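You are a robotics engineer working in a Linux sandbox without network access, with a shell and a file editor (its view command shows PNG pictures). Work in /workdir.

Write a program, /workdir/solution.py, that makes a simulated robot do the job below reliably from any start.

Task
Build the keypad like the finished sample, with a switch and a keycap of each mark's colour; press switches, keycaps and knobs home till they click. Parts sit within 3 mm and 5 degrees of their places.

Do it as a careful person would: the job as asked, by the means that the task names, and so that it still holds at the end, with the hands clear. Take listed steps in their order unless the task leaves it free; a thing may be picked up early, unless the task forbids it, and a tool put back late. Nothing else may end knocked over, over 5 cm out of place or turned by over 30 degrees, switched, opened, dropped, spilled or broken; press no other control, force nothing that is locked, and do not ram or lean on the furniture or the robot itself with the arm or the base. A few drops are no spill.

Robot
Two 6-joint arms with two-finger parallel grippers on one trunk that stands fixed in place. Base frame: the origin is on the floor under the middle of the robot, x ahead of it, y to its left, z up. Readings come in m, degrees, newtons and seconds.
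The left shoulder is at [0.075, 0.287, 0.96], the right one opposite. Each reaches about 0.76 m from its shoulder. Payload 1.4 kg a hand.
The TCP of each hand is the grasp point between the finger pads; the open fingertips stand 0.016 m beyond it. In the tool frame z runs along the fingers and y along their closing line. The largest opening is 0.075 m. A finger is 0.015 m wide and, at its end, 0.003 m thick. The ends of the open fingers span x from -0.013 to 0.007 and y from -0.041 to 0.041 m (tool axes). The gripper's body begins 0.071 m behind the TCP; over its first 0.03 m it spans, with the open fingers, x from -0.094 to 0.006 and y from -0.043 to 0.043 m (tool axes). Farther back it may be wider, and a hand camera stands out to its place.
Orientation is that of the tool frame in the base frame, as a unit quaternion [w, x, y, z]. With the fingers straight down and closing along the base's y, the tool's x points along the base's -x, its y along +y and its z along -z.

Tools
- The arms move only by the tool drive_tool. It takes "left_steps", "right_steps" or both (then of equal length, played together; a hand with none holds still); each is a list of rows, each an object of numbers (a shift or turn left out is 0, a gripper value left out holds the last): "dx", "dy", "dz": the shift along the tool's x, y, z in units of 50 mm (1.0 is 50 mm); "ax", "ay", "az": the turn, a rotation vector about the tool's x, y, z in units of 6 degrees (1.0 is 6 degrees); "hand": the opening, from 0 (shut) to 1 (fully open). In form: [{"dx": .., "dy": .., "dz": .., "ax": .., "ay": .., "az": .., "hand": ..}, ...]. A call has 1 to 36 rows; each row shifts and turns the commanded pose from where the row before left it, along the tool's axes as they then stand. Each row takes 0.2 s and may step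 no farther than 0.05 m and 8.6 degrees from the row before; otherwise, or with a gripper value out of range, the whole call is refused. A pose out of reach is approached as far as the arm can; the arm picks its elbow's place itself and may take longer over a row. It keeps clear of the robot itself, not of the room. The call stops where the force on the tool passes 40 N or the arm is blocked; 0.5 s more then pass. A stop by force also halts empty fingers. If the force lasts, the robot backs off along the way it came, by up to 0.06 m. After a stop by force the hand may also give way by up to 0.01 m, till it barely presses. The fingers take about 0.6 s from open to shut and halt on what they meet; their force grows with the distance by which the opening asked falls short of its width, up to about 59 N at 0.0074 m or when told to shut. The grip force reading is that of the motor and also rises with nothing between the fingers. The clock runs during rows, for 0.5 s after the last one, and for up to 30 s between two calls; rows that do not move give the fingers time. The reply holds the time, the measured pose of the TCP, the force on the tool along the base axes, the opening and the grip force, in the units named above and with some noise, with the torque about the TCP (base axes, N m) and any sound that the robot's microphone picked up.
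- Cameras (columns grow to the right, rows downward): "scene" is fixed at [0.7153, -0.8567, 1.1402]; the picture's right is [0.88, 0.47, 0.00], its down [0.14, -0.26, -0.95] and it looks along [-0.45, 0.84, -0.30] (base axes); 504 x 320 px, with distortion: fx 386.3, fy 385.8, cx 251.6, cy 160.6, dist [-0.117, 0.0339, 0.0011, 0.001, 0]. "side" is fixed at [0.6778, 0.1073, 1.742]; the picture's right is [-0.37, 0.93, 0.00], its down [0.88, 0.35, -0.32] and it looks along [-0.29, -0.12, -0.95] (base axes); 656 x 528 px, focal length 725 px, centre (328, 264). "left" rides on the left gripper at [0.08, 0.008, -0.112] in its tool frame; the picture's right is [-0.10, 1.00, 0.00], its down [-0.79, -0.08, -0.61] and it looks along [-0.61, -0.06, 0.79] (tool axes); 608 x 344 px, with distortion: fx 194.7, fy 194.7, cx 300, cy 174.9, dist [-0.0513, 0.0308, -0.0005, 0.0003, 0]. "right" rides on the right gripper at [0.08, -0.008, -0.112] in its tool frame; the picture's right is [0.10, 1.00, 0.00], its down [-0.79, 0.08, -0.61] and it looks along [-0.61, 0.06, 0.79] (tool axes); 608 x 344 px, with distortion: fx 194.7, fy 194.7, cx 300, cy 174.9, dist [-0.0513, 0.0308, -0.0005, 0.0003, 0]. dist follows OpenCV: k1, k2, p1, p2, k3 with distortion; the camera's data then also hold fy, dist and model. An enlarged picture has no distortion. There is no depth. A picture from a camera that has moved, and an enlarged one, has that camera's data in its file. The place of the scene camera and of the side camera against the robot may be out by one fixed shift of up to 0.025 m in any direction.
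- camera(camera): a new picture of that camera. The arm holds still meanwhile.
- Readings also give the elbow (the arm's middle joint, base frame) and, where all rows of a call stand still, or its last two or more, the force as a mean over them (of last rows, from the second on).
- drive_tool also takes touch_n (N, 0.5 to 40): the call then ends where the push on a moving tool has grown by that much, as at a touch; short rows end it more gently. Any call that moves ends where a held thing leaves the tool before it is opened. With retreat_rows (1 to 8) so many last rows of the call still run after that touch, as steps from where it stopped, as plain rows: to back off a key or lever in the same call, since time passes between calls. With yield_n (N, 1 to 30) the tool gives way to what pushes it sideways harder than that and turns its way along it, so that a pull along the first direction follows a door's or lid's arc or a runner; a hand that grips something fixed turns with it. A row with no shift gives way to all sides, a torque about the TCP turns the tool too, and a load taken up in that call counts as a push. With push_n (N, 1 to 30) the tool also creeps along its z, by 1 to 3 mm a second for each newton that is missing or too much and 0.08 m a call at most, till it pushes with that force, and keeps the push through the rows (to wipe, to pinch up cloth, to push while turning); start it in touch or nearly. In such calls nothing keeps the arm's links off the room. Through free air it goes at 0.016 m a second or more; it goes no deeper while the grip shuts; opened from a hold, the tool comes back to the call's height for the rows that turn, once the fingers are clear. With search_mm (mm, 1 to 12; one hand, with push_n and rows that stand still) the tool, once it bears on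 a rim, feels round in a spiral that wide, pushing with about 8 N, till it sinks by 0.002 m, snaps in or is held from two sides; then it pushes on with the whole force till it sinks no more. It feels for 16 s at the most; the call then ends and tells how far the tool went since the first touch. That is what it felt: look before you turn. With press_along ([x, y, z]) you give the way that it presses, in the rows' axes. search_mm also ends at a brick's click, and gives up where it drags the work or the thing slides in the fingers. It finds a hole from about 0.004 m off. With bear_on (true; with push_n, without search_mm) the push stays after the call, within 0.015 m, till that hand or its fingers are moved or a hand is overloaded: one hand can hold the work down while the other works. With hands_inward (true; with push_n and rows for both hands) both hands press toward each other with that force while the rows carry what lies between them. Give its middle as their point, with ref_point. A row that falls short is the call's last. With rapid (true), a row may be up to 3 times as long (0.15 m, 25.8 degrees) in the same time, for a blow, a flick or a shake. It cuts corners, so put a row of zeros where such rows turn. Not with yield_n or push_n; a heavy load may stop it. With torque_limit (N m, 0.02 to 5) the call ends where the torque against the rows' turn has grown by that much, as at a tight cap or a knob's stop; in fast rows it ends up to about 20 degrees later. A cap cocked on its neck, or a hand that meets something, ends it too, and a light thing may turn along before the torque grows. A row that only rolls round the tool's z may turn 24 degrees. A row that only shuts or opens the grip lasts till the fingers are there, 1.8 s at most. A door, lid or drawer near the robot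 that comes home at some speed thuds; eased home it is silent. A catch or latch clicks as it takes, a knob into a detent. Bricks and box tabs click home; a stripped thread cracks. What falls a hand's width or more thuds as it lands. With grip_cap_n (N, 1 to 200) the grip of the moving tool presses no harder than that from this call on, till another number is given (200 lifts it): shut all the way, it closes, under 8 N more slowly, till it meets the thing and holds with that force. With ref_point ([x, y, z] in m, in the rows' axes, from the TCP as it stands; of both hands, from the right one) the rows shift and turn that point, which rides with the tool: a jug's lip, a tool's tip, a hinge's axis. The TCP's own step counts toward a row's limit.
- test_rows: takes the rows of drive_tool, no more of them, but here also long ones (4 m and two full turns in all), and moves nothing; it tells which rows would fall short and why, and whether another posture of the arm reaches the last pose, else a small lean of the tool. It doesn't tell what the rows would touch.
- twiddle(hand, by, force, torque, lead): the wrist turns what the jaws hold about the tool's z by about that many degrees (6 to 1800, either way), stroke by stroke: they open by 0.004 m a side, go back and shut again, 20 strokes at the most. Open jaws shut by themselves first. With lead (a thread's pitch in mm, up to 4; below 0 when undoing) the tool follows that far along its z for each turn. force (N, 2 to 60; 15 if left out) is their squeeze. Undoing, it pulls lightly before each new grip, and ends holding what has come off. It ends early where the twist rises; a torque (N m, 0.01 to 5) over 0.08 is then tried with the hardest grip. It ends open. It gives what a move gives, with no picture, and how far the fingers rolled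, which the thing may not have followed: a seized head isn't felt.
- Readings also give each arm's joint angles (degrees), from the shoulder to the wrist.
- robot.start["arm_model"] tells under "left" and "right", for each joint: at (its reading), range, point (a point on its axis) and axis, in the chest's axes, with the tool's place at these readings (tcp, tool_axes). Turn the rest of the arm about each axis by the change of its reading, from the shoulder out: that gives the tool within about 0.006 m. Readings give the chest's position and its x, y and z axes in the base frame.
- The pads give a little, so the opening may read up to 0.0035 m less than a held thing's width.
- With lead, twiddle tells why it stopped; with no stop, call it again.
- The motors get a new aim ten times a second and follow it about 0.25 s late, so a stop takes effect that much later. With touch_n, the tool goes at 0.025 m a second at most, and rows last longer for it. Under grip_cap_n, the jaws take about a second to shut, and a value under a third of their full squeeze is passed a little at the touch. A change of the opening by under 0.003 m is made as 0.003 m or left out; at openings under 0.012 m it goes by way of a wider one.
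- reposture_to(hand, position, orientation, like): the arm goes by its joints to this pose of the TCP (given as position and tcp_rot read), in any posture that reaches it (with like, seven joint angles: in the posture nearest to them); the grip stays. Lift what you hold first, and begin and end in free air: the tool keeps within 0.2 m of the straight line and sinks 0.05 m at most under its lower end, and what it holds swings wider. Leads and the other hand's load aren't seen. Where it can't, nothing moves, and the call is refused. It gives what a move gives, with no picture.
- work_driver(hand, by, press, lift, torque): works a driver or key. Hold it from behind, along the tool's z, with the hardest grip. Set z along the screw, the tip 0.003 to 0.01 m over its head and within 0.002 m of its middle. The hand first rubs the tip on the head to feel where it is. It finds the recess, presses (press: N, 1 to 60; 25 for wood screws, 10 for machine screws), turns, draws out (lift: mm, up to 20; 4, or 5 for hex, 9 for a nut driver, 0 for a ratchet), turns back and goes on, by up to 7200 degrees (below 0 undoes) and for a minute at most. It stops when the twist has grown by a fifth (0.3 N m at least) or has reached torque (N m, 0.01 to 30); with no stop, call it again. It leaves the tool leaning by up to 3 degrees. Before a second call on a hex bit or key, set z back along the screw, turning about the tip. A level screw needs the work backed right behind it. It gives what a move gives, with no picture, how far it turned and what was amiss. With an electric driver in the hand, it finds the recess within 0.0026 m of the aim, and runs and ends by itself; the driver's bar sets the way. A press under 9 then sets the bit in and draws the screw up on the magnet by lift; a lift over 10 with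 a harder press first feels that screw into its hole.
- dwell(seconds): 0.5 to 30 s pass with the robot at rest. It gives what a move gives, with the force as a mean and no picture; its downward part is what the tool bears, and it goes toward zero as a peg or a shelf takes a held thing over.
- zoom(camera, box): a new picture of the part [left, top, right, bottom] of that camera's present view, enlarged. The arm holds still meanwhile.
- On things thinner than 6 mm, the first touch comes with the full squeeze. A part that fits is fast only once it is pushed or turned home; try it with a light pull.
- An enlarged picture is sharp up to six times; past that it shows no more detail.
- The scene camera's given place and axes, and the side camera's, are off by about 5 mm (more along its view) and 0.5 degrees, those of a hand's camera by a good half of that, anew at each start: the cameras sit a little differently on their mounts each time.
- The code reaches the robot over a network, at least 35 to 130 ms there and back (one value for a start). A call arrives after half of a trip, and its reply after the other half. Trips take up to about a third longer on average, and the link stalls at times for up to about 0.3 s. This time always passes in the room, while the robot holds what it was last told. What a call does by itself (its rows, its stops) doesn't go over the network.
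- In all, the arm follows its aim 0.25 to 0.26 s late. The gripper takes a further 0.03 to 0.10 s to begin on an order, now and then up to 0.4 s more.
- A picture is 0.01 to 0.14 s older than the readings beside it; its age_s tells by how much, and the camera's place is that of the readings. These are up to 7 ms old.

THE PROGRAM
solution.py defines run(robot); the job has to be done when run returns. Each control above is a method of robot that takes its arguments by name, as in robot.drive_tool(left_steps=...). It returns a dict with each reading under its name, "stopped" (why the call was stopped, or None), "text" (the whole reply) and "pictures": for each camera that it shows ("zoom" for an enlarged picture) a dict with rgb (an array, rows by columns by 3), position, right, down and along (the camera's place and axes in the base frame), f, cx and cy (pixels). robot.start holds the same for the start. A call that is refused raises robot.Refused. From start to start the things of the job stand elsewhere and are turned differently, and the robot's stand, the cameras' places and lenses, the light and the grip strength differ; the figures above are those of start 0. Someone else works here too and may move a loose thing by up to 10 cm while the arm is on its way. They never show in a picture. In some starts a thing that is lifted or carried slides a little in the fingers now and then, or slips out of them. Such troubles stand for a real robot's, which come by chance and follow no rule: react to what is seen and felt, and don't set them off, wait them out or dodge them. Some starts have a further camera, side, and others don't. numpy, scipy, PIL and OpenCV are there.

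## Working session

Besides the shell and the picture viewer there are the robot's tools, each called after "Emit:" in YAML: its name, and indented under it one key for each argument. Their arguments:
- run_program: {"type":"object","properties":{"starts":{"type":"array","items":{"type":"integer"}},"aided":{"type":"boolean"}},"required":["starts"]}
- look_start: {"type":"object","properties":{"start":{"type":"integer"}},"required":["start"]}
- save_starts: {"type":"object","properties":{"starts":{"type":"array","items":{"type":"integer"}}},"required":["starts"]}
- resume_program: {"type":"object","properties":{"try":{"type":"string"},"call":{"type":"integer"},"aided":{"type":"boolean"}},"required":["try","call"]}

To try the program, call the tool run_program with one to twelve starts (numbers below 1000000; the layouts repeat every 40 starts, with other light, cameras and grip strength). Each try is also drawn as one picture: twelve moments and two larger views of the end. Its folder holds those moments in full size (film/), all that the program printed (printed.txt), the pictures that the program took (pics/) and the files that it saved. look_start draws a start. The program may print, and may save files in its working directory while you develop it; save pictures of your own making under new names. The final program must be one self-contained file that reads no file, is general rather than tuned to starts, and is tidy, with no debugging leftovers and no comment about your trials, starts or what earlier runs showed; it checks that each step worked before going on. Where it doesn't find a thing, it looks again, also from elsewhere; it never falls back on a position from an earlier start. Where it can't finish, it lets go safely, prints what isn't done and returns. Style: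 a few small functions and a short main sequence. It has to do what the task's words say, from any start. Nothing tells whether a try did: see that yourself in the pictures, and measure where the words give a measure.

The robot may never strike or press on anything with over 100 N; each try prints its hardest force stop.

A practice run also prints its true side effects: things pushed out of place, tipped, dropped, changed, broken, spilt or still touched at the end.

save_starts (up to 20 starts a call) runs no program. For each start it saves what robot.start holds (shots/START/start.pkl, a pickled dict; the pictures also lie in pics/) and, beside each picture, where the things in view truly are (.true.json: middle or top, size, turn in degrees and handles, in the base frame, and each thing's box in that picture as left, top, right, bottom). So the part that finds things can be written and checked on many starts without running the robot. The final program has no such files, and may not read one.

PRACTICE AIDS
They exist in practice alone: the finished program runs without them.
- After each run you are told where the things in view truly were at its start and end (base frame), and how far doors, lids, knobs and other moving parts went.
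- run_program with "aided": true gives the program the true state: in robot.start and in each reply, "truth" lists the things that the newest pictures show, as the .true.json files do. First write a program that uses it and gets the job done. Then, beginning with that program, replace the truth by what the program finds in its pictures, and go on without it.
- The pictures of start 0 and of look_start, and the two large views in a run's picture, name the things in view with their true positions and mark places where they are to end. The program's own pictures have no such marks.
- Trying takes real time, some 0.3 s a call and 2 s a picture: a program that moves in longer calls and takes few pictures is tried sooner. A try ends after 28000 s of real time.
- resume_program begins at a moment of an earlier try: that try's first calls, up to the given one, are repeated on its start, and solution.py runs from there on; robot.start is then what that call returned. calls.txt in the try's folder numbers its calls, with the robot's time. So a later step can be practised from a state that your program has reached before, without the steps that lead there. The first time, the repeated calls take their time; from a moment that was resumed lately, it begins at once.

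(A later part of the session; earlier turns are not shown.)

Emit:
run_program:
  starts: [8002,8005,8009,8013,8017,8024,8028,8034]

```text
start 8002: the program ran to its end; ended at 1235 s after 667 calls; force stops 0; side effects: none; picture: runs/047_start8002/film.png
truly, at the start (base frame, m): keypad case middle [0.551, 0.13, 0.768], turned 153.0 degrees; keypad bezel middle [0.402, 0.077, 0.754], turned -86.0 degrees; green key switch middle [0.43, 0.208, 0.758], turned -72.0 degrees; green keycap middle [0.438, -0.13, 0.755], turned 178.0 degrees; red key switch middle [0.373, 0.2, 0.758], turned -161.0 degrees; red keycap middle [0.514, -0.211, 0.755], turned -157.0 degrees; blue key switch middle [0.415, -0.046, 0.758], turned -145.0 degrees; blue keycap middle [0.468, 0.039, 0.755], turned 124.0 degrees; yellow key switch middle [0.5, -0.035, 0.758], turned -138.0 degrees; yellow keycap middle [0.353, -0.073, 0.755], turned -104.0 degrees; purple key switch middle [0.549, -0.009, 0.758], turned 5.0 degrees; purple keycap middle [0.479, -0.087, 0.755], turned 18.0 degrees; orange key switch middle [0.422, 0.35, 0.758], turned 0.0 degrees; orange keycap middle [0.526, 0.035, 0.755], turned -107.0 degrees; brass knob middle [0.578, 0.03, 0.758], turned -103.0 degrees; brass knob middle [0.598, -0.156, 0.758], turned -167.0 degrees
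truly, at the end (base frame, m): keypad case middle [0.429, 0.296, 0.768], turned 93.0 degrees; keypad bezel middle [0.429, 0.295, 0.77], turned 93.0 degrees; green key switch middle [0.432, 0.248, 0.769], turned -88.0 degrees; green keycap middle [0.432, 0.248, 0.777], turned -86.0 degrees; red key switch middle [0.431, 0.267, 0.769], turned -86.0 degrees; red keycap middle [0.431, 0.267, 0.777], turned -87.0 degrees; blue key switch middle [0.43, 0.286, 0.769], turned 94.0 degrees; blue keycap middle [0.43, 0.286, 0.777], turned -177.0 degrees; yellow key switch middle [0.429, 0.305, 0.769], turned 2.0 degrees; yellow keycap middle [0.429, 0.305, 0.777], turned 3.0 degrees; purple key switch middle [0.428, 0.324, 0.769], turned 93.0 degrees; purple keycap middle [0.428, 0.324, 0.777], turned 93.0 degrees; orange key switch middle [0.427, 0.343, 0.769], turned 94.0 degrees; orange keycap middle [0.427, 0.343, 0.777], turned 2.0 degrees; brass knob middle [0.433, 0.22, 0.782], turned 7.0 degrees; brass knob middle [0.425, 0.371, 0.782], turned -102.0 degrees
{'calls': 457, 'relay': 10, 'poke': 6, 'setbacks': {}} real 792

start 8005: the program ran to its end; ended at 1201 s after 644 calls; force stops 0; side effects: none; picture: runs/047_start8005/film.png
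truly, at the start (base frame, m): keypad case middle [0.54, -0.128, 0.768], turned -93.0 degrees; keypad bezel middle [0.4, -0.094, 0.754], turned -132.0 degrees; green key switch middle [0.426, 0.161, 0.758], turned 166.0 degrees; green keycap middle [0.374, -0.191, 0.755], turned 48.0 degrees; red key switch middle [0.385, 0.096, 0.758], turned 67.0 degrees; red keycap middle [0.419, -0.199, 0.755], turned -60.0 degrees; blue key switch middle [0.418, 0.216, 0.758], turned -88.0 degrees; blue keycap middle [0.412, 0.035, 0.755], turned -151.0 degrees; yellow key switch middle [0.42, 0.116, 0.758], turned 8.0 degrees; yellow keycap middle [0.337, -0.231, 0.755], turned -44.0 degrees; purple key switch middle [0.443, 0.076, 0.758], turned 22.0 degrees; purple keycap middle [0.563, 0.031, 0.755], turned 78.0 degrees; orange key switch middle [0.383, 0.239, 0.758], turned 122.0 degrees; orange keycap middle [0.458, -0.144, 0.755], turned -129.0 degrees; brass knob middle [0.471, -0.234, 0.758], turned -162.0 degrees; brass knob middle [0.445, -0.31, 0.758], turned 150.0 degrees
truly, at the end (base frame, m): keypad case middle [0.368, 0.07, 0.768], turned -79.0 degrees; keypad bezel middle [0.368, 0.069, 0.77], turned -79.0 degrees; green key switch middle [0.358, 0.117, 0.769], turned 101.0 degrees; green keycap middle [0.358, 0.117, 0.777], turned -169.0 degrees; red key switch middle [0.362, 0.098, 0.769], turned 11.0 degrees; red keycap middle [0.362, 0.098, 0.777], turned -78.0 degrees; blue key switch middle [0.366, 0.079, 0.769], turned -168.0 degrees; blue keycap middle [0.366, 0.079, 0.777], turned 11.0 degrees; yellow key switch middle [0.369, 0.061, 0.769], turned 10.0 degrees; yellow keycap middle [0.369, 0.061, 0.777], turned 11.0 degrees; purple key switch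 middle [0.373, 0.042, 0.769], turned 12.0 degrees; purple keycap middle [0.373, 0.042, 0.777], turned 12.0 degrees; orange key switch middle [0.377, 0.023, 0.769], turned 101.0 degrees; orange keycap middle [0.377, 0.023, 0.777], turned 11.0 degrees; brass knob middle [0.353, 0.145, 0.782], turned -93.0 degrees; brass knob middle [0.382, -0.005, 0.782], turned 98.0 degrees
{'calls': 436, 'relay': 7, 'setbacks': {'case: it is not where it was seen': 1, 'green keycap: the case is not where it was seen': 1}, 'poke': 6} real 806

start 8009: the program ran to its end; ended at 994 s after 570 calls; force stops 0; side effects: none; picture: runs/047_start8009/film.png
truly, at the start (base frame, m): keypad case middle [0.508, 0.051, 0.768], turned -105.0 degrees; keypad bezel middle [0.362, 0.089, 0.754], turned -87.0 degrees; green key switch middle [0.415, 0.145, 0.758], turned 94.0 degrees; green keycap middle [0.572, -0.13, 0.755], turned -20.0 degrees; red key switch middle [0.329, 0.385, 0.758], turned -152.0 degrees; red keycap middle [0.422, 0.008, 0.755], turned 120.0 degrees; blue key switch middle [0.357, 0.505, 0.758], turned 174.0 degrees; blue keycap middle [0.404, 0.26, 0.755], turned -92.0 degrees; yellow key switch middle [0.297, -0.036, 0.758], turned -150.0 degrees; yellow keycap middle [0.333, 0.276, 0.755], turned 35.0 degrees; purple key switch middle [0.369, 0.335, 0.758], turned -16.0 degrees; purple keycap middle [0.317, 0.228, 0.755], turned 150.0 degrees; orange key switch middle [0.428, 0.089, 0.758], turned -133.0 degrees; orange keycap middle [0.416, -0.081, 0.755], turned -163.0 degrees; brass knob middle [0.3, 0.183, 0.758], turned -36.0 degrees; brass knob middle [0.306, 0.052, 0.758], turned 159.0 degrees
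truly, at the end (base frame, m): keypad case middle [0.45, 0.188, 0.768], turned -45.0 degrees; keypad bezel middle [0.45, 0.187, 0.77], turned -45.0 degrees; green key switch middle [0.417, 0.222, 0.769], turned 44.0 degrees; green keycap middle [0.417, 0.222, 0.777], turned -46.0 degrees; red key switch middle [0.43, 0.208, 0.769], turned 134.0 degrees; red keycap middle [0.43, 0.208, 0.777], turned 135.0 degrees; blue key switch middle [0.444, 0.194, 0.769], turned 135.0 degrees; blue keycap middle [0.444, 0.194, 0.777], turned -135.0 degrees; yellow key switch middle [0.457, 0.181, 0.769], turned -135.0 degrees; yellow keycap middle [0.457, 0.181, 0.777], turned 45.0 degrees; purple key switch middle [0.47, 0.167, 0.769], turned -46.0 degrees; purple keycap middle [0.47, 0.167, 0.777], turned 134.0 degrees; orange key switch middle [0.484, 0.154, 0.769], turned -135.0 degrees; orange keycap middle [0.484, 0.154, 0.777], turned -135.0 degrees; brass knob middle [0.504, 0.133, 0.782], turned 87.0 degrees; brass knob middle [0.397, 0.242, 0.782], turned 159.0 degrees
{'calls': 376, 'relay': 3, 'poke': 5, 'setbacks': {'brass knob: it has missed its post': 1}} real 696

start 8013: the program ran to its end; ended at 1068 s after 598 calls; force stops 0; side effects: none; picture: runs/047_start8013/film.png
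truly, at the start (base frame, m): keypad case middle [0.52, -0.03, 0.768], turned -90.0 degrees; keypad bezel middle [0.42, -0.052, 0.754], turned -110.0 degrees; green key switch middle [0.439, 0.151, 0.758], turned -2.0 degrees; green keycap middle [0.57, -0.226, 0.755], turned -131.0 degrees; red key switch middle [0.398, 0.123, 0.758], turned 70.0 degrees; red keycap middle [0.361, 0.133, 0.755], turned -81.0 degrees; blue key switch middle [0.429, 0.243, 0.758], turned -125.0 degrees; blue keycap middle [0.413, 0.081, 0.755], turned -10.0 degrees; yellow key switch middle [0.367, 0.172, 0.758], turned -119.0 degrees; yellow keycap middle [0.556, -0.183, 0.755], turned 9.0 degrees; purple key switch middle [0.417, 0.308, 0.758], turned -8.0 degrees; purple keycap middle [0.589, -0.297, 0.755], turned -171.0 degrees; orange key switch middle [0.347, 0.261, 0.758], turned -171.0 degrees; orange keycap middle [0.429, -0.187, 0.755], turned 175.0 degrees; brass knob middle [0.345, -0.177, 0.758], turned -11.0 degrees; brass knob middle [0.579, -0.038, 0.758], turned 128.0 degrees
truly, at the end (base frame, m): keypad case middle [0.47, -0.195, 0.768], turned -89.0 degrees; keypad bezel middle [0.47, -0.195, 0.77], turned 91.0 degrees; green key switch middle [0.47, -0.147, 0.769], turned -89.0 degrees; green keycap middle [0.47, -0.147, 0.777], turned -89.0 degrees; red key switch middle [0.47, -0.166, 0.769], turned 91.0 degrees; red keycap middle [0.47, -0.166, 0.777], turned -89.0 degrees; blue key switch middle [0.47, -0.185, 0.769], turned 91.0 degrees; blue keycap middle [0.47, -0.185, 0.777], turned 0.0 degrees; yellow key switch middle [0.47, -0.204, 0.769], turned 91.0 degrees; yellow keycap middle [0.47, -0.204, 0.777], turned 1.0 degrees; purple key switch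 middle [0.471, -0.223, 0.769], turned -179.0 degrees; purple keycap middle [0.471, -0.223, 0.777], turned -89.0 degrees; orange key switch middle [0.471, -0.242, 0.769], turned 0.0 degrees; orange keycap middle [0.471, -0.242, 0.777], turned 91.0 degrees; brass knob middle [0.469, -0.119, 0.782], turned -13.0 degrees; brass knob middle [0.471, -0.271, 0.782], turned 9.0 degrees
{'calls': 404, 'relay': 7, 'poke': 4, 'setbacks': {}} real 707

start 8017: the program ran to its end; ended at 1157 s after 591 calls; force stops 0; side effects: none; picture: runs/047_start8017/film.png
truly, at the start (base frame, m): keypad case middle [0.509, 0.145, 0.768], turned -94.0 degrees; keypad bezel middle [0.405, 0.12, 0.754], turned -90.0 degrees; green key switch middle [0.4, 0.45, 0.758], turned 102.0 degrees; green keycap middle [0.565, -0.067, 0.755], turned -136.0 degrees; red key switch middle [0.43, 0.246, 0.758], turned -135.0 degrees; red keycap middle [0.413, -0.054, 0.755], turned -17.0 degrees; blue key switch middle [0.574, 0.158, 0.758], turned -3.0 degrees; blue keycap middle [0.349, 0.057, 0.755], turned 99.0 degrees; yellow key switch middle [0.575, 0.085, 0.758], turned 167.0 degrees; yellow keycap middle [0.383, 0.284, 0.755], turned 71.0 degrees; purple key switch middle [0.571, 0.228, 0.758], turned -15.0 degrees; purple keycap middle [0.501, -0.114, 0.755], turned -64.0 degrees; orange key switch middle [0.426, 0.35, 0.758], turned 143.0 degrees; orange keycap middle [0.607, -0.018, 0.755], turned -84.0 degrees; brass knob middle [0.512, -0.024, 0.758], turned 108.0 degrees; brass knob middle [0.417, -0.104, 0.758], turned 36.0 degrees
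truly, at the end (base frame, m): keypad case middle [0.509, 0.145, 0.768], turned -94.0 degrees; keypad bezel middle [0.508, 0.145, 0.77], turned -94.0 degrees; green key switch middle [0.512, 0.193, 0.769], turned -3.0 degrees; green keycap middle [0.512, 0.193, 0.777], turned -4.0 degrees; red key switch middle [0.511, 0.174, 0.769], turned 176.0 degrees; red keycap middle [0.511, 0.174, 0.777], turned -95.0 degrees; blue key switch middle [0.509, 0.155, 0.769], turned -93.0 degrees; blue keycap middle [0.509, 0.155, 0.777], turned -94.0 degrees; yellow key switch middle [0.508, 0.136, 0.769], turned 87.0 degrees; yellow keycap middle [0.508, 0.136, 0.777], turned 86.0 degrees; purple key switch middle [0.507, 0.117, 0.769], turned -94.0 degrees; purple keycap middle [0.507, 0.117, 0.777], turned -94.0 degrees; orange key switch middle [0.505, 0.098, 0.769], turned -95.0 degrees; orange keycap middle [0.505, 0.098, 0.777], turned -94.0 degrees; brass knob middle [0.503, 0.07, 0.782], turned 58.0 degrees; brass knob middle [0.514, 0.221, 0.782], turned -15.0 degrees
{'calls': 394, 'poke': 6, 'relay': 5, 'setbacks': {'green keycap: it is not where it was seen': 1}} real 767

start 8024: the program ran to its end; ended at 1195 s after 651 calls; force stops 0; side effects: none; picture: runs/047_start8024/film.png
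truly, at the start (base frame, m): keypad case middle [0.518, 0.057, 0.768], turned -89.0 degrees; keypad bezel middle [0.405, 0.07, 0.754], turned -90.0 degrees; green key switch middle [0.366, 0.325, 0.758], turned -137.0 degrees; green keycap middle [0.51, -0.165, 0.755], turned -104.0 degrees; red key switch middle [0.389, 0.265, 0.758], turned -91.0 degrees; red keycap middle [0.46, 0.026, 0.755], turned 115.0 degrees; blue key switch middle [0.461, 0.162, 0.758], turned -68.0 degrees; blue keycap middle [0.422, 0.196, 0.755], turned 135.0 degrees; yellow key switch middle [0.407, -0.086, 0.758], turned 35.0 degrees; yellow keycap middle [0.573, 0.124, 0.755], turned -138.0 degrees; purple key switch middle [0.432, 0.377, 0.758], turned -142.0 degrees; purple keycap middle [0.384, -0.179, 0.755], turned 57.0 degrees; orange key switch middle [0.447, 0.246, 0.758], turned 138.0 degrees; orange keycap middle [0.399, -0.041, 0.755], turned -100.0 degrees; brass knob middle [0.46, -0.06, 0.758], turned 24.0 degrees; brass knob middle [0.462, -0.152, 0.758], turned 65.0 degrees
truly, at the end (base frame, m): keypad case middle [0.42, 0.29, 0.768], turned -89.0 degrees; keypad bezel middle [0.42, 0.289, 0.77], turned -89.0 degrees; green key switch middle [0.42, 0.337, 0.769], turned 91.0 degrees; green keycap middle [0.42, 0.337, 0.777], turned -179.0 degrees; red key switch middle [0.42, 0.318, 0.769], turned 90.0 degrees; red keycap middle [0.42, 0.318, 0.777], turned 1.0 degrees; blue key switch middle [0.42, 0.299, 0.769], turned -178.0 degrees; blue keycap middle [0.42, 0.299, 0.777], turned -89.0 degrees; yellow key switch middle [0.42, 0.28, 0.769], turned 1.0 degrees; yellow keycap middle [0.42, 0.28, 0.777], turned -179.0 degrees; purple key switch middle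 [0.421, 0.261, 0.769], turned 91.0 degrees; purple keycap middle [0.421, 0.261, 0.777], turned 1.0 degrees; orange key switch middle [0.421, 0.242, 0.769], turned 1.0 degrees; orange keycap middle [0.421, 0.242, 0.777], turned -89.0 degrees; brass knob middle [0.419, 0.366, 0.782], turned -16.0 degrees; brass knob middle [0.421, 0.214, 0.782], turned 12.0 degrees
{'calls': 439, 'relay': 8, 'poke': 6, 'setbacks': {}} real 798

start 8028: the program ran to its end; ended at 981 s after 551 calls; force stops 0; side effects: none; picture: runs/047_start8028/film.png
truly, at the start (base frame, m): keypad case middle [0.522, -0.058, 0.768], turned -86.0 degrees; keypad bezel middle [0.355, 0.02, 0.754], turned -90.0 degrees; green key switch middle [0.328, 0.245, 0.758], turned -29.0 degrees; green keycap middle [0.46, 0.045, 0.755], turned 137.0 degrees; red key switch middle [0.371, 0.373, 0.758], turned 86.0 degrees; red keycap middle [0.36, -0.203, 0.755], turned -134.0 degrees; blue key switch middle [0.303, 0.083, 0.758], turned -56.0 degrees; blue keycap middle [0.385, -0.112, 0.755], turned -92.0 degrees; yellow key switch middle [0.356, 0.332, 0.758], turned -146.0 degrees; yellow keycap middle [0.301, 0.012, 0.755], turned 1.0 degrees; purple key switch middle [0.465, -0.107, 0.758], turned -99.0 degrees; purple keycap middle [0.535, -0.219, 0.755], turned -67.0 degrees; orange key switch middle [0.388, 0.234, 0.758], turned 27.0 degrees; orange keycap middle [0.331, -0.245, 0.755], turned -12.0 degrees; brass knob middle [0.425, -0.129, 0.758], turned -39.0 degrees; brass knob middle [0.423, -0.194, 0.758], turned -137.0 degrees
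truly, at the end (base frame, m): keypad case middle [0.427, 0.018, 0.768], turned -82.0 degrees; keypad bezel middle [0.427, 0.018, 0.77], turned -82.0 degrees; green key switch middle [0.42, 0.065, 0.769], turned -83.0 degrees; green keycap middle [0.42, 0.065, 0.777], turned -82.0 degrees; red key switch middle [0.423, 0.046, 0.769], turned 7.0 degrees; red keycap middle [0.423, 0.046, 0.777], turned 7.0 degrees; blue key switch middle [0.425, 0.027, 0.769], turned -83.0 degrees; blue keycap middle [0.425, 0.027, 0.777], turned -82.0 degrees; yellow key switch middle [0.428, 0.009, 0.769], turned -172.0 degrees; yellow keycap middle [0.428, 0.009, 0.777], turned 8.0 degrees; purple key switch middle [0.43, -0.01, 0.769], turned 8.0 degrees; purple keycap middle [0.43, -0.01, 0.777], turned -82.0 degrees; orange key switch middle [0.433, -0.029, 0.769], turned -81.0 degrees; orange keycap middle [0.433, -0.029, 0.777], turned 8.0 degrees; brass knob middle [0.437, -0.057, 0.782], turned -108.0 degrees; brass knob middle [0.416, 0.093, 0.782], turned 8.0 degrees
{'calls': 367, 'relay': 3, 'poke': 6, 'setbacks': {}} real 660

start 8034: the program ran to its end; ended at 952 s after 509 calls; force stops 0; side effects: none; picture: runs/047_start8034/film.png
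truly, at the start (base frame, m): keypad case middle [0.486, 0.072, 0.768], turned -89.0 degrees; keypad bezel middle [0.371, 0.101, 0.754], turned -101.0 degrees; green key switch middle [0.289, 0.139, 0.758], turned 2.0 degrees; green keycap middle [0.537, -0.049, 0.755], turned -101.0 degrees; red key switch middle [0.302, 0.28, 0.758], turned 164.0 degrees; red keycap middle [0.304, 0.087, 0.755], turned -69.0 degrees; blue key switch middle [0.383, -0.041, 0.758], turned -105.0 degrees; blue keycap middle [0.426, -0.027, 0.755], turned 49.0 degrees; yellow key switch middle [0.33, 0.398, 0.758], turned 124.0 degrees; yellow keycap middle [0.345, -0.078, 0.755], turned 13.0 degrees; purple key switch middle [0.374, 0.251, 0.758], turned -37.0 degrees; purple keycap middle [0.414, 0.031, 0.755], turned -50.0 degrees; orange key switch middle [0.378, 0.314, 0.758], turned -132.0 degrees; orange keycap middle [0.286, -0.048, 0.755], turned -69.0 degrees; brass knob middle [0.412, -0.082, 0.758], turned 27.0 degrees; brass knob middle [0.468, -0.116, 0.758], turned -70.0 degrees
truly, at the end (base frame, m): keypad case middle [0.487, 0.07, 0.768], turned -89.0 degrees; keypad bezel middle [0.486, 0.069, 0.77], turned -89.0 degrees; green key switch middle [0.485, 0.118, 0.769], turned -89.0 degrees; green keycap middle [0.485, 0.118, 0.777], turned -178.0 degrees; red key switch middle [0.486, 0.099, 0.769], turned 92.0 degrees; red keycap middle [0.486, 0.099, 0.777], turned -88.0 degrees; blue key switch middle [0.486, 0.079, 0.769], turned -178.0 degrees; blue keycap middle [0.486, 0.079, 0.777], turned 1.0 degrees; yellow key switch middle [0.487, 0.06, 0.769], turned 92.0 degrees; yellow keycap middle [0.487, 0.06, 0.777], turned -89.0 degrees; purple key switch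 middle [0.487, 0.041, 0.769], turned -89.0 degrees; purple keycap middle [0.487, 0.041, 0.777], turned -89.0 degrees; orange key switch middle [0.488, 0.022, 0.769], turned -179.0 degrees; orange keycap middle [0.488, 0.022, 0.777], turned -88.0 degrees; brass knob middle [0.485, 0.146, 0.782], turned -17.0 degrees; brass knob middle [0.488, -0.006, 0.782], turned -41.0 degrees
{'calls': 334, 'poke': 6, 'relay': 1, 'setbacks': {}} real 672
```

```bash
cd /workdir; ls runs | tail -15; diff dev/prog.py dev/prog_047.py && echo same; wc dev/prog.py; for d in runs/047_*; do echo == $d; cat $d/printed.txt | tail -5; done
```

```text
043_start7035
044_start7000
044_start7003
044_start7012
044_start7035
045_start7035
046_start7035
047_start8002
047_start8005
047_start8009
047_start8013
047_start8017
047_start8024
047_start8028
047_start8034
same
 1677 10369 79582 dev/prog.py
== runs/047_start8002
{'calls': 457, 'relay': 10, 'poke': 6, 'setbacks': {}} real 792
== runs/047_start8005
{'calls': 436, 'relay': 7, 'setbacks': {'case: it is not where it was seen': 1, 'green keycap: the case is not where it was seen': 1}, 'poke': 6} real 806
== runs/047_start8009
{'calls': 376, 'relay': 3, 'poke': 5, 'setbacks': {'brass knob: it has missed its post': 1}} real 696
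== runs/047_start8013
{'calls': 404, 'relay': 7, 'poke': 4, 'setbacks': {}} real 707
== runs/047_start8017
{'calls': 394, 'poke': 6, 'relay': 5, 'setbacks': {'green keycap: it is not where it was seen': 1}} real 767
== runs/047_start8024
{'calls': 439, 'relay': 8, 'poke': 6, 'setbacks': {}} real 798
== runs/047_start8028
{'calls': 367, 'relay': 3, 'poke': 6, 'setbacks': {}} real 660
== runs/047_start8034
{'calls': 334, 'poke': 6, 'relay': 1, 'setbacks': {}} real 672
```

```bash
cd /workdir; sed -n 1,420p dev/prog.py
```

```text
"""Builds the keypad with two arms, guided by the cameras on their wrists.

Things are found by fitting the edges of their shapes to the pictures. The hand, the part in it and
the seat are measured in one and the same picture, so the errors of the arm's readings drop out.
"""
import copy
from contextlib import contextmanager, suppress
from dataclasses import dataclass, replace
from functools import cached_property
from itertools import product

import cv2
import numpy as np
from scipy.optimize import linear_sum_assignment
from scipy.spatial import ConvexHull
from scipy.spatial.transform import Rotation

MM = 0.001
DEG = np.pi / 180
UP = np.array([0.0, 0.0, 1.0])
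TABLE = 0.75
HUES = {"red": 4, "orange": 28, "yellow": 49, "green": 130, "blue": 216, "purple": 268}
BRASS = 38


class Setback(Exception):
    """A step did not work out, and the part has to be begun anew."""


# ---------------------------------------------------------------- poses and shapes

def rot(vector):
    return cv2.Rodrigues(np.array(vector, float))[0]


def rotvec(R):
    return Rotation.from_matrix(R).as_rotvec()


def norm(vector):
    return np.linalg.norm(vector, axis=-1)


class Pose:
    def __init__(self, p=(0, 0, 0), R=np.eye(3)):
        self.p, self.R = np.array(p, float), np.array(R, float)

    def __matmul__(self, other):
        if isinstance(other, Pose):
            return Pose(self @ other.p, self.R @ other.R)
        return np.asarray(other) @ self.R.T + self.p

    @property
    def inv(self):
        return Pose(-self.R.T @ self.p, self.R.T)

    @property
    def yaw(self):
        return np.arctan2(self.R[1, 0], self.R[0, 0])

    @property
    def lean(self):
        return np.arccos(min(1.0, self.R[2, 2]))

    def moved(self, shift):
        return Pose(self.p + shift, self.R)

    def raised(self, height):
        return self.moved(height * UP)

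    def turned(self, yaw):
        return Pose(self.p, self.R @ rot(yaw * UP))


def flat(x, y, z, yaw=0.0):
    return Pose((x, y, z), rot(yaw * UP))


def apart(a, b):
    return norm((a.p - b.p)[:2])


def turn_between(a, b):
    return norm(rotvec(a.R @ b.R.T))


def glide(start, end, pace, turn):
    """Poses that lead from one pose to another, in steps of at most so many metres and radians."""
    step = start.inv @ end
    n = int(max(norm(step.p) / pace, norm(rotvec(step.R)) / turn)) + 1
    return [start @ Pose(step.p * k, rot(rotvec(step.R) * k)) for k in np.arange(1, n + 1) / n]


def ring(hx, hy, z, r=0.0, x=0.0, y=0.0):
    """Corners of a level rectangle with half sides hx and hy, rounded by r."""
    arc = np.linspace(0, np.pi / 2, 7 if r else 1)
    return [(x + a * (hx - r + r * np.cos(t)), y + b * (hy - r + r * np.sin(t)), z)
            for a, b, t in product((-1, 1), (-1, 1), arc)]


class Solid:
    """The convex hull of points given in millimetres. A shape is a list of solids."""

    def __init__(self, *rings, crease=25):
        self.points = np.unique(np.vstack(rings).round(4), axis=0) * MM
        hull = ConvexHull(self.points)
        face, corner = np.nonzero(hull.neighbors > np.arange(len(hull.neighbors))[:, None])
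        sides = hull.equations[np.c_[face, hull.neighbors[face, corner]]]
        ends = self.points[hull.simplices[face[:, None], (corner[:, None] + [1, 2]) % 3]]
        bend = np.arccos(np.clip((sides[:, 0, :3] * sides[:, 1, :3]).sum(1), -1, 1)) / DEG
        self.sides, self.ends, self.sharp = sides[bend > 0.01], ends[bend > 0.01], bend[bend > 0.01] > crease
        self.planes = np.unique(hull.equations.round(7), axis=0)

    def at(self, pose):
        solid, back = copy.copy(self), np.vstack([np.c_[pose.inv.R, pose.inv.p], [0, 0, 0, 1]])
        solid.points, solid.ends = pose @ self.points, pose @ self.ends
        solid.sides, solid.planes = self.sides @ back, self.planes @ back
        return solid

    def edges(self, eye):
        facing = (self.sides @ np.r_[eye, 1] > 0).sum(1)
        return self.ends[(facing == 1) | (facing == 2) & self.sharp]

    def hides(self, eye, points, grow):
        slope = (points - eye) @ self.planes[:, :3].T + 1e-12
        cut = (grow - self.planes @ np.r_[eye, 1]) / slope
        return np.where(slope < 0, cut, 0).max(1) < np.where(slope > 0, cut, 1).min(1).clip(None, 1)

    def clearance(self, points):
        return (points @ self.planes[:, :3].T + self.planes[:, 3]).max(-1)


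def placed(shape, pose):
    return [solid.at(pose) for solid in shape]


def prism(hx, hy, z0, z1, r=0.0, x=0.0, y=0.0):
    return Solid(ring(hx, hy, z0, r, x, y), ring(hx, hy, z1, r, x, y))


def patch(hx, hy, z, r=0.0, x=0.0, y=0.0):
    return Solid(ring(hx, hy, z - 0.02, r, x, y), ring(hx, hy, z, r, x, y), crease=180)


FINGER_END = [(7, 0, 15.3), (7, 2.8, 15.3), (-5, 0, 15.3), (-5, 2.8, 15.3), (6.3, 1.4, 16), (6.3, 2.1, 16),
              (-4.3, 1.4, 16), (-4.3, 2.1, 16), (7, 0, -6), (7, 6.5, -6), (-27.5, 0, -6), (-27.5, 6.5, -6)]
FINGER_ROOT = FINGER_END[-4:] + [(7, 0, -55), (7, 26, -55), (-60, 0, -55), (-60, 26, -55)]


def fingers(opening, pieces=(FINGER_END, FINGER_ROOT)):
    return [Solid([(x, side * (y + opening / MM / 2), z) for x, y, z in corners], crease=180)
            for corners, side in product(pieces, (-1, 1))]


PITCH = 19.05
SOCKETS = (np.arange(6) - 2.5) * PITCH
POSTS = (-76.0, 76.0)
CASE_FOOT = TABLE + 2 * MM
MARKS = [patch(7.04, 4.55, 14, x=x, y=-16.48) for x in SOCKETS]
CASE = ([prism(93.05, 24.05, 0, 14, 4.2)] + MARKS + [patch(7.17, 7.17, 14, x=x) for x in SOCKETS]
        + [Solid(ring(7.05, 0.01, 3.86, x=x, y=-24.05), ring(7.05, 0.01, 10.06, x=x, y=-24.05), crease=180)
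           for x in SOCKETS]
        + [Solid(ring(3, 3, 14, 3, x), ring(3, 3, 32.3, 3, x), ring(1.9, 1.9, 33.4, 1.9, x)) for x in POSTS])


@dataclass(eq=False)
class Kind:
    """A sort of part. Lengths are in metres, heights are counted from the part's foot."""
    name: str
    shape: list
    turns: int      # in how many ways round it fits
    width: float    # between the fingers
    height: float
    grip: float     # height of the fingertips on it
    home: float = 0.0    # height of its foot in the case, once it is home
    rim: float = 0.0     # how far above home it comes to rest if it misses its seat
    plunge: float = 0.0  # how far it may be lowered beyond that without being pressed
    clicks: bool = True
    hollow: bool = False  # whether the last solid of its shape is a hollow by which it can be told
    case: Pose = None    # for the case taken by a post: the case's own frame
    toppled: bool = False

    @cached_property
    def points(self):
        return np.vstack([solid.points for solid in self.shape])

    @property
    def face(self):
        """The height of the face that shows its colour from above."""
        return 0.0112 if self.name == "switch" else self.height

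    @property
    def large(self):
        return self.name in ("bezel", "case")


def toppled(kind, lean, *hollow):
    """A sort of part as it lies when turned about its y axis by so many degrees, with a hollow in its foot."""
    shape = placed(kind.shape + list(hollow), Pose(R=rot([0, lean * DEG, 0])))
    low, high = np.percentile(np.vstack([solid.points for solid in shape]), [0, 100], axis=0)
    shape = placed(shape, Pose([-(low[0] + high[0]) / 2, 0, -low[2]]))
    return replace(kind, shape=shape, turns=kind.turns if lean == 180 else 1, height=high[2] - low[2], grip=0.0035,
                   hollow=True, toppled=True)


SWITCH = Kind("switch", [prism(6.92, 6.92, 0.55, 5),
                         Solid(ring(7.8, 7.8, 5), ring(7.8, 7.8, 7), ring(6.62, 6.62, 11.2), crease=10),
                         prism(2.05, 0.68, 11.2, 15.05), prism(0.68, 2.05, 11.2, 15.05), patch(3.6, 3.6, 11.22)],
              4, 0.0156, 0.015, 0.0048, 0.0094, 0.0050, 0.006, hollow=True)
KEYCAP = Kind("keycap", [Solid(ring(9, 9, 0, 1.3), ring(8.72, 8.72, 4.2, 1.5), ring(7.22, 7.22, 9.5, 1.7), crease=40)],
              4, 0.018, 0.0095, 0.0028, 0.0204, 0.0042, 0.006)
BEZEL = Kind("bezel", [prism(93, 24, 0, 8, 4.2), patch(58.4, 10.33, 8, 1.5)]
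             + [patch(3.4, 3.4, 8, 3.4, x) for x in POSTS],
             2, 0.048, 0.008, 0.0025, 0.014, 0.0194, 0.010, clicks=False)
KNOB = Kind("knob", [Solid(ring(9.98, 9.98, 0.49, 9.98), ring(9.98, 9.98, 15.18, 9.98), ring(9.42, 9.42, 16.11, 9.42),
                           crease=50)],
            24, 0.020, 0.016, 0.0055, 0.022, 0.0114, 0.009)
TOPPLED = ([toppled(SWITCH, lean) for lean in (78, 92, 106, 145)]
           + [toppled(KEYCAP, lean, patch(2.3, 2.3, -0.02)) for lean in (102, 180)]
           + [toppled(KNOB, lean, patch(3.1, 3.1, 0.47, 3.1)) for lean in (90, 180)])
SEATS = [(kind, flat(x * MM, 0, kind.home))
         for kind, places in ((SWITCH, SOCKETS), (KEYCAP, SOCKETS), (BEZEL, [0]), (KNOB, POSTS)) for x in places]
FRAME = ([prism(93, 6.83, 0, 8, y=y) for y in (-17.17, 17.17)] + [prism(17.3, 24, 0, 8, x=x) for x in (-75.7, 75.7)])
SAMPLE = CASE + [solid for kind, seat in SEATS if kind is not SWITCH for solid in placed(kind.shape, seat)]
BOARD = prism(112, 62, -30, 42)  # room for the sample and the board beneath it, which juts out on one side


# ---------------------------------------------------------------- pictures

def grain(image, blur):
    """The direction of the edge at each pixel, as a vector of the doubled angle."""
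    gx, gy = (cv2.Sobel(image, -1, i, 1 - i) / 8 for i in (1, 0))
    xx, xy, yy = ((a * b).sum(2) for a, b in ((gx, gx), (gx, gy), (gy, gy)))
    return cv2.GaussianBlur(np.dstack([xx - yy, 2 * xy]) / (xx + yy + 4.0 ** 2)[..., None], (0, 0), blur)


def stencil(pixels, normals):
    """What grain() gives for an outline, and the pixel of its upper left corner."""
    pixels = pixels.round().astype(int)
    corner = pixels.min(0)
    image = np.zeros((*(pixels.max(0) - corner + 1)[::-1], 2), np.float32)
    nx, ny = normals.T
    np.add.at(image, tuple((pixels - corner).T[::-1]), np.c_[nx * nx - ny * ny, 2 * nx * ny] / len(pixels))
    return image, corner


def best_slide(scores):
    """Which of several maps of scores has the highest one, and how far from the map's middle (0 if none fits)."""
    k, row, column = np.unravel_index(np.argmax(scores), np.shape(scores))
    return k, (np.array([column, row]) - len(scores[k]) // 2) * (scores[k][row, column] > -1)


def hue_gap(a, b):
    return np.abs((a - b + 180) % 360 - 180)


class View:
    """A picture without distortion. Its screens are solids known to stand in the line of sight."""

    def __init__(self, picture, pose, screens=()):
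        self.rgb, self.pose, self.screens = picture["rgb"], pose, list(screens)
        self.f, self.centre = picture["f"], np.array([picture["cx"], picture["cy"]]) - 0.5
        self.size = np.array(self.rgb.shape[1::-1])

    @cached_property
    def smooth(self):
        return cv2.GaussianBlur(self.rgb.astype(np.float32), (0, 0), 0.8)

    @cached_property
    def grain(self):
        return grain(self.smooth, 1.5)

    @cached_property
    def hues(self):
        """The hue of each pixel under white light; NaN where it has hardly any colour."""
        pixels = self.smooth[::4, ::4].reshape(-1, 3) + 4
        cast = np.median(pixels / pixels.mean(1, keepdims=True), axis=0).astype(np.float32)
        hue, saturation, value = cv2.split(cv2.cvtColor(self.smooth / cast.clip(0.85, 1.15), cv2.COLOR_RGB2HSV))
        return np.where((saturation > 0.33) & (saturation * value > 20), hue, np.nan)

    def pixel(self, points):
        v = self.pose.inv @ points
        return v[..., :2] / np.maximum(v[..., 2:], MM) * self.f + self.centre

    def ground(self, pixel, height):
        ray = self.pose.R @ np.r_[pixel - self.centre, self.f]
        return self.pose.p + ray * (height - self.pose.p[2]) / min(ray[2], -1.0)

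    def scale(self, point):
        return self.f / max((self.pose.inv @ point)[2], 0.07)

    def shows(self, points, border=3):
        pixels = self.pixel(points)
        seen = np.all((pixels > border) & (pixels < self.size - 1 - border), axis=1)
        for solid in self.screens:
            seen[seen] = ~solid.hides(self.pose.p, points[seen], 0.5 * MM)
        return seen

    def outline(self, shape, pose, step=4.0):
        """Points on the visible edges of a shape, in its own frame, with their normals in the picture."""
        eye = pose.inv @ self.pose.p
        ends = np.vstack([solid.edges(eye) for solid in shape] + [np.zeros((1, 2, 3))])
        span = np.diff(self.pixel(pose @ ends), axis=1)[:, 0]
        length = np.minimum(norm(span), 2000) + 1e-9
        total = np.r_[0, np.cumsum(length)]
        at = np.arange(step / 2, total[-1], step)
        k = np.searchsorted(total, at) - 1
        points = ends[k, 0] + (ends[k, 1] - ends[k, 0]) * ((at - total[k]) / length[k])[:, None]
        seen = self.shows(pose @ points)
        for solid in shape:
            seen[seen] = ~solid.hides(eye, points[seen], -0.04 * MM)
        return points[seen], (span[k, ::-1] * [1, -1] / norm(span[k])[:, None])[seen]

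    def match(self, shape, pose, reach):
        """How well a shape's outline suits the picture when slid by up to so many pixels, and the outline's middle."""
        points, normals = self.outline(shape, pose)
        if len(points) < 12:
            return np.full((2 * reach + 1, 2 * reach + 1), -1.0), self.centre
        pixels, field = self.pixel(pose @ points), cv2.copyMakeBorder(self.grain, *[reach] * 4, cv2.BORDER_CONSTANT)
        image, (x, y) = stencil(pixels, normals)
        window = field[y:y + image.shape[0] + 2 * reach, x:x + image.shape[1] + 2 * reach]
        return cv2.matchTemplate(window, image, cv2.TM_CCORR), pixels.mean(0)

    def align(self, shape, poses, reach):
        """Of the poses, each slid by up to so many pixels, the one whose outline suits the picture best."""
        scores, middles = zip(*(self.match(shape, pose, reach) for pose in poses))
        k, slide = best_slide(scores)
        a, b = (np.r_[middles[k] - self.centre + shift, self.f] for shift in (0, slide))
        return self.pose @ Pose(R=rot(np.cross(a / norm(a), b / norm(b)))) @ self.pose.inv @ poses[k]

    def nearest_edges(self, pixels, normals, reach):
        """How far along each normal the next edge lies, and how clear it is (0 to 1)."""
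        steps = np.arange(-reach - 2, reach + 3)
        across, along = pixels[:, None] + steps[:, None] * normals[:, None], normals[:, None, ::-1] * [1, -1]
        profile = sum(cv2.remap(self.smooth, (across + k * along).astype(np.float32), None, cv2.INTER_LINEAR,
                                borderMode=cv2.BORDER_REPLICATE) for k in (-2, 0, 2)) / 3
        slope = norm(profile[:, 2:] - profile[:, :-2])
        before, peak, after = slope[:, :-2], slope[:, 1:-1], slope[:, 2:]
        clear = peak ** 2 / (peak ** 2 + 10 ** 2) * ((peak >= before) & (peak > after))
        pick = np.arange(len(pixels)), np.argmax(clear * peak ** 0.3 * np.exp(-(steps[2:-2] / reach) ** 2), axis=1)
        fine = 0.5 * (before - after)[pick] / np.minimum((before + after - 2 * peak)[pick], -1e-6)
        return steps[2:-2][pick[1]] + fine.clip(-1, 1), clear[pick]

    def refine(self, shape, prior, shift, turn, reaches=(8, 6, 4, 3, 2)):
        """Draws a shape onto the edges in the picture, allowing for about that much shift and turn.

        Returns the pose and the share of the outline that lies on an edge.
        """
        pose, stiffness = prior, np.diag(np.r_[shift * np.ones(3), turn * np.ones(3)] ** -2)
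        for reach in reaches:
            points, normals = self.outline(shape, pose)
            if len(points) < 12:
                return prior, 0.0
            pixels = self.pixel(pose @ points)
            offset, clear = self.nearest_edges(pixels, normals, reach)
            edges = pixels + offset[:, None] * normals
            for _ in range(3):
                local, drift = self.pose.inv @ pose, prior.inv @ pose
                v = local @ points
                miss = ((edges - self.pixel(pose @ points)) * normals).sum(1)
                pull = np.c_[normals, -(normals * v[:, :2]).sum(1) / v[:, 2]] * (self.f / v[:, 2:]) @ local.R
                J = np.c_[pull, np.cross(points, pull)]
                weighted = J.T * (clear / (1 + (5 * miss / reach) ** 2) / 0.8 ** 2)
                step = np.linalg.solve(weighted @ J + stiffness,
                                       weighted @ miss - stiffness @ np.r_[drift.p, rotvec(drift.R)])
                pose = pose @ Pose(step[:3], rot(step[3:]))
        return pose, float(np.mean(clear * (np.abs(miss) < 1)))

    def backing(self, shape, pose):
        """The share of the outline of a shape's last solid that lies on an edge; NaN if that is hidden."""
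        points, normals = self.outline(shape, pose, 1.5)
        own = shape[-1].clearance(points) < 1e-6
        if own.sum() < 8:
            return np.nan
        offset, clear = self.nearest_edges(self.pixel(pose @ points[own]), normals[own], 2)
        return float(np.mean(clear * (np.abs(offset) < 1.2)))

    def mask(self, shape, pose):
        image = np.zeros(self.rgb.shape[:2], np.uint8)
        for solid in shape:
            corners = self.pixel(pose @ solid.points).clip(-5000, 5000).round().astype(np.int32)
            cv2.fillConvexPoly(image, cv2.convexHull(corners), 1)
        return image > 0

    def hue(self, shape, pose, share=0.25):
        """The prevailing hue within a shape's outline, taken where glare pales it least; NaN if too little has one."""
        inside = self.mask(shape, pose)
        coloured = inside & np.isfinite(self.hues)
        if coloured.sum() < max(4, share * inside.sum()):
            return np.nan
        hues, pixels = (self.hues[coloured] + 40) % 360 - 40, self.smooth[coloured]
        purity = np.ptp(pixels, axis=1) / (pixels.max(1) + 40) * (np.abs(hues - np.median(hues)) < 30)
        return float(np.median(hues[purity >= np.percentile(purity, 75)]))

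# ---------------------------------------------------------------- finding things

@dataclass(eq=False)
class Part:
    kind: Kind
    colour: str
    pose: Pose
    quality: float

    @property
    def label(self):
        return self.kind.name, self.colour


AREA = np.array([[0.18, -0.48], [0.74, 0.62]])
PROPPED = 8 * DEG  # a part that leans more than this has come to rest against something


def slab_outlines(view, cell=2.5 * MM):
    """Places on the table, as (x, y, yaw), where the picture hints at the outline of a keypad."""
    xs, ys = np.meshgrid(np.arange(*AREA[:, 0], cell), np.arange(*AREA[:, 1], cell))
    points = np.dstack([xs, ys, np.full_like(xs, TABLE + 0.014)])
    seen = view.shows(points.reshape(-1, 3), 6).reshape(xs.shape)
    x, y, w, h = cv2.boundingRect(seen.astype(np.uint8))
    xs, ys, points, seen = (a[y:y + max(h, 1), x:x + max(w, 1)] for a in (xs, ys, points, seen))
    top = cv2.remap(view.smooth, view.pixel(points).astype(np.float32), None, cv2.INTER_LINEAR)
```

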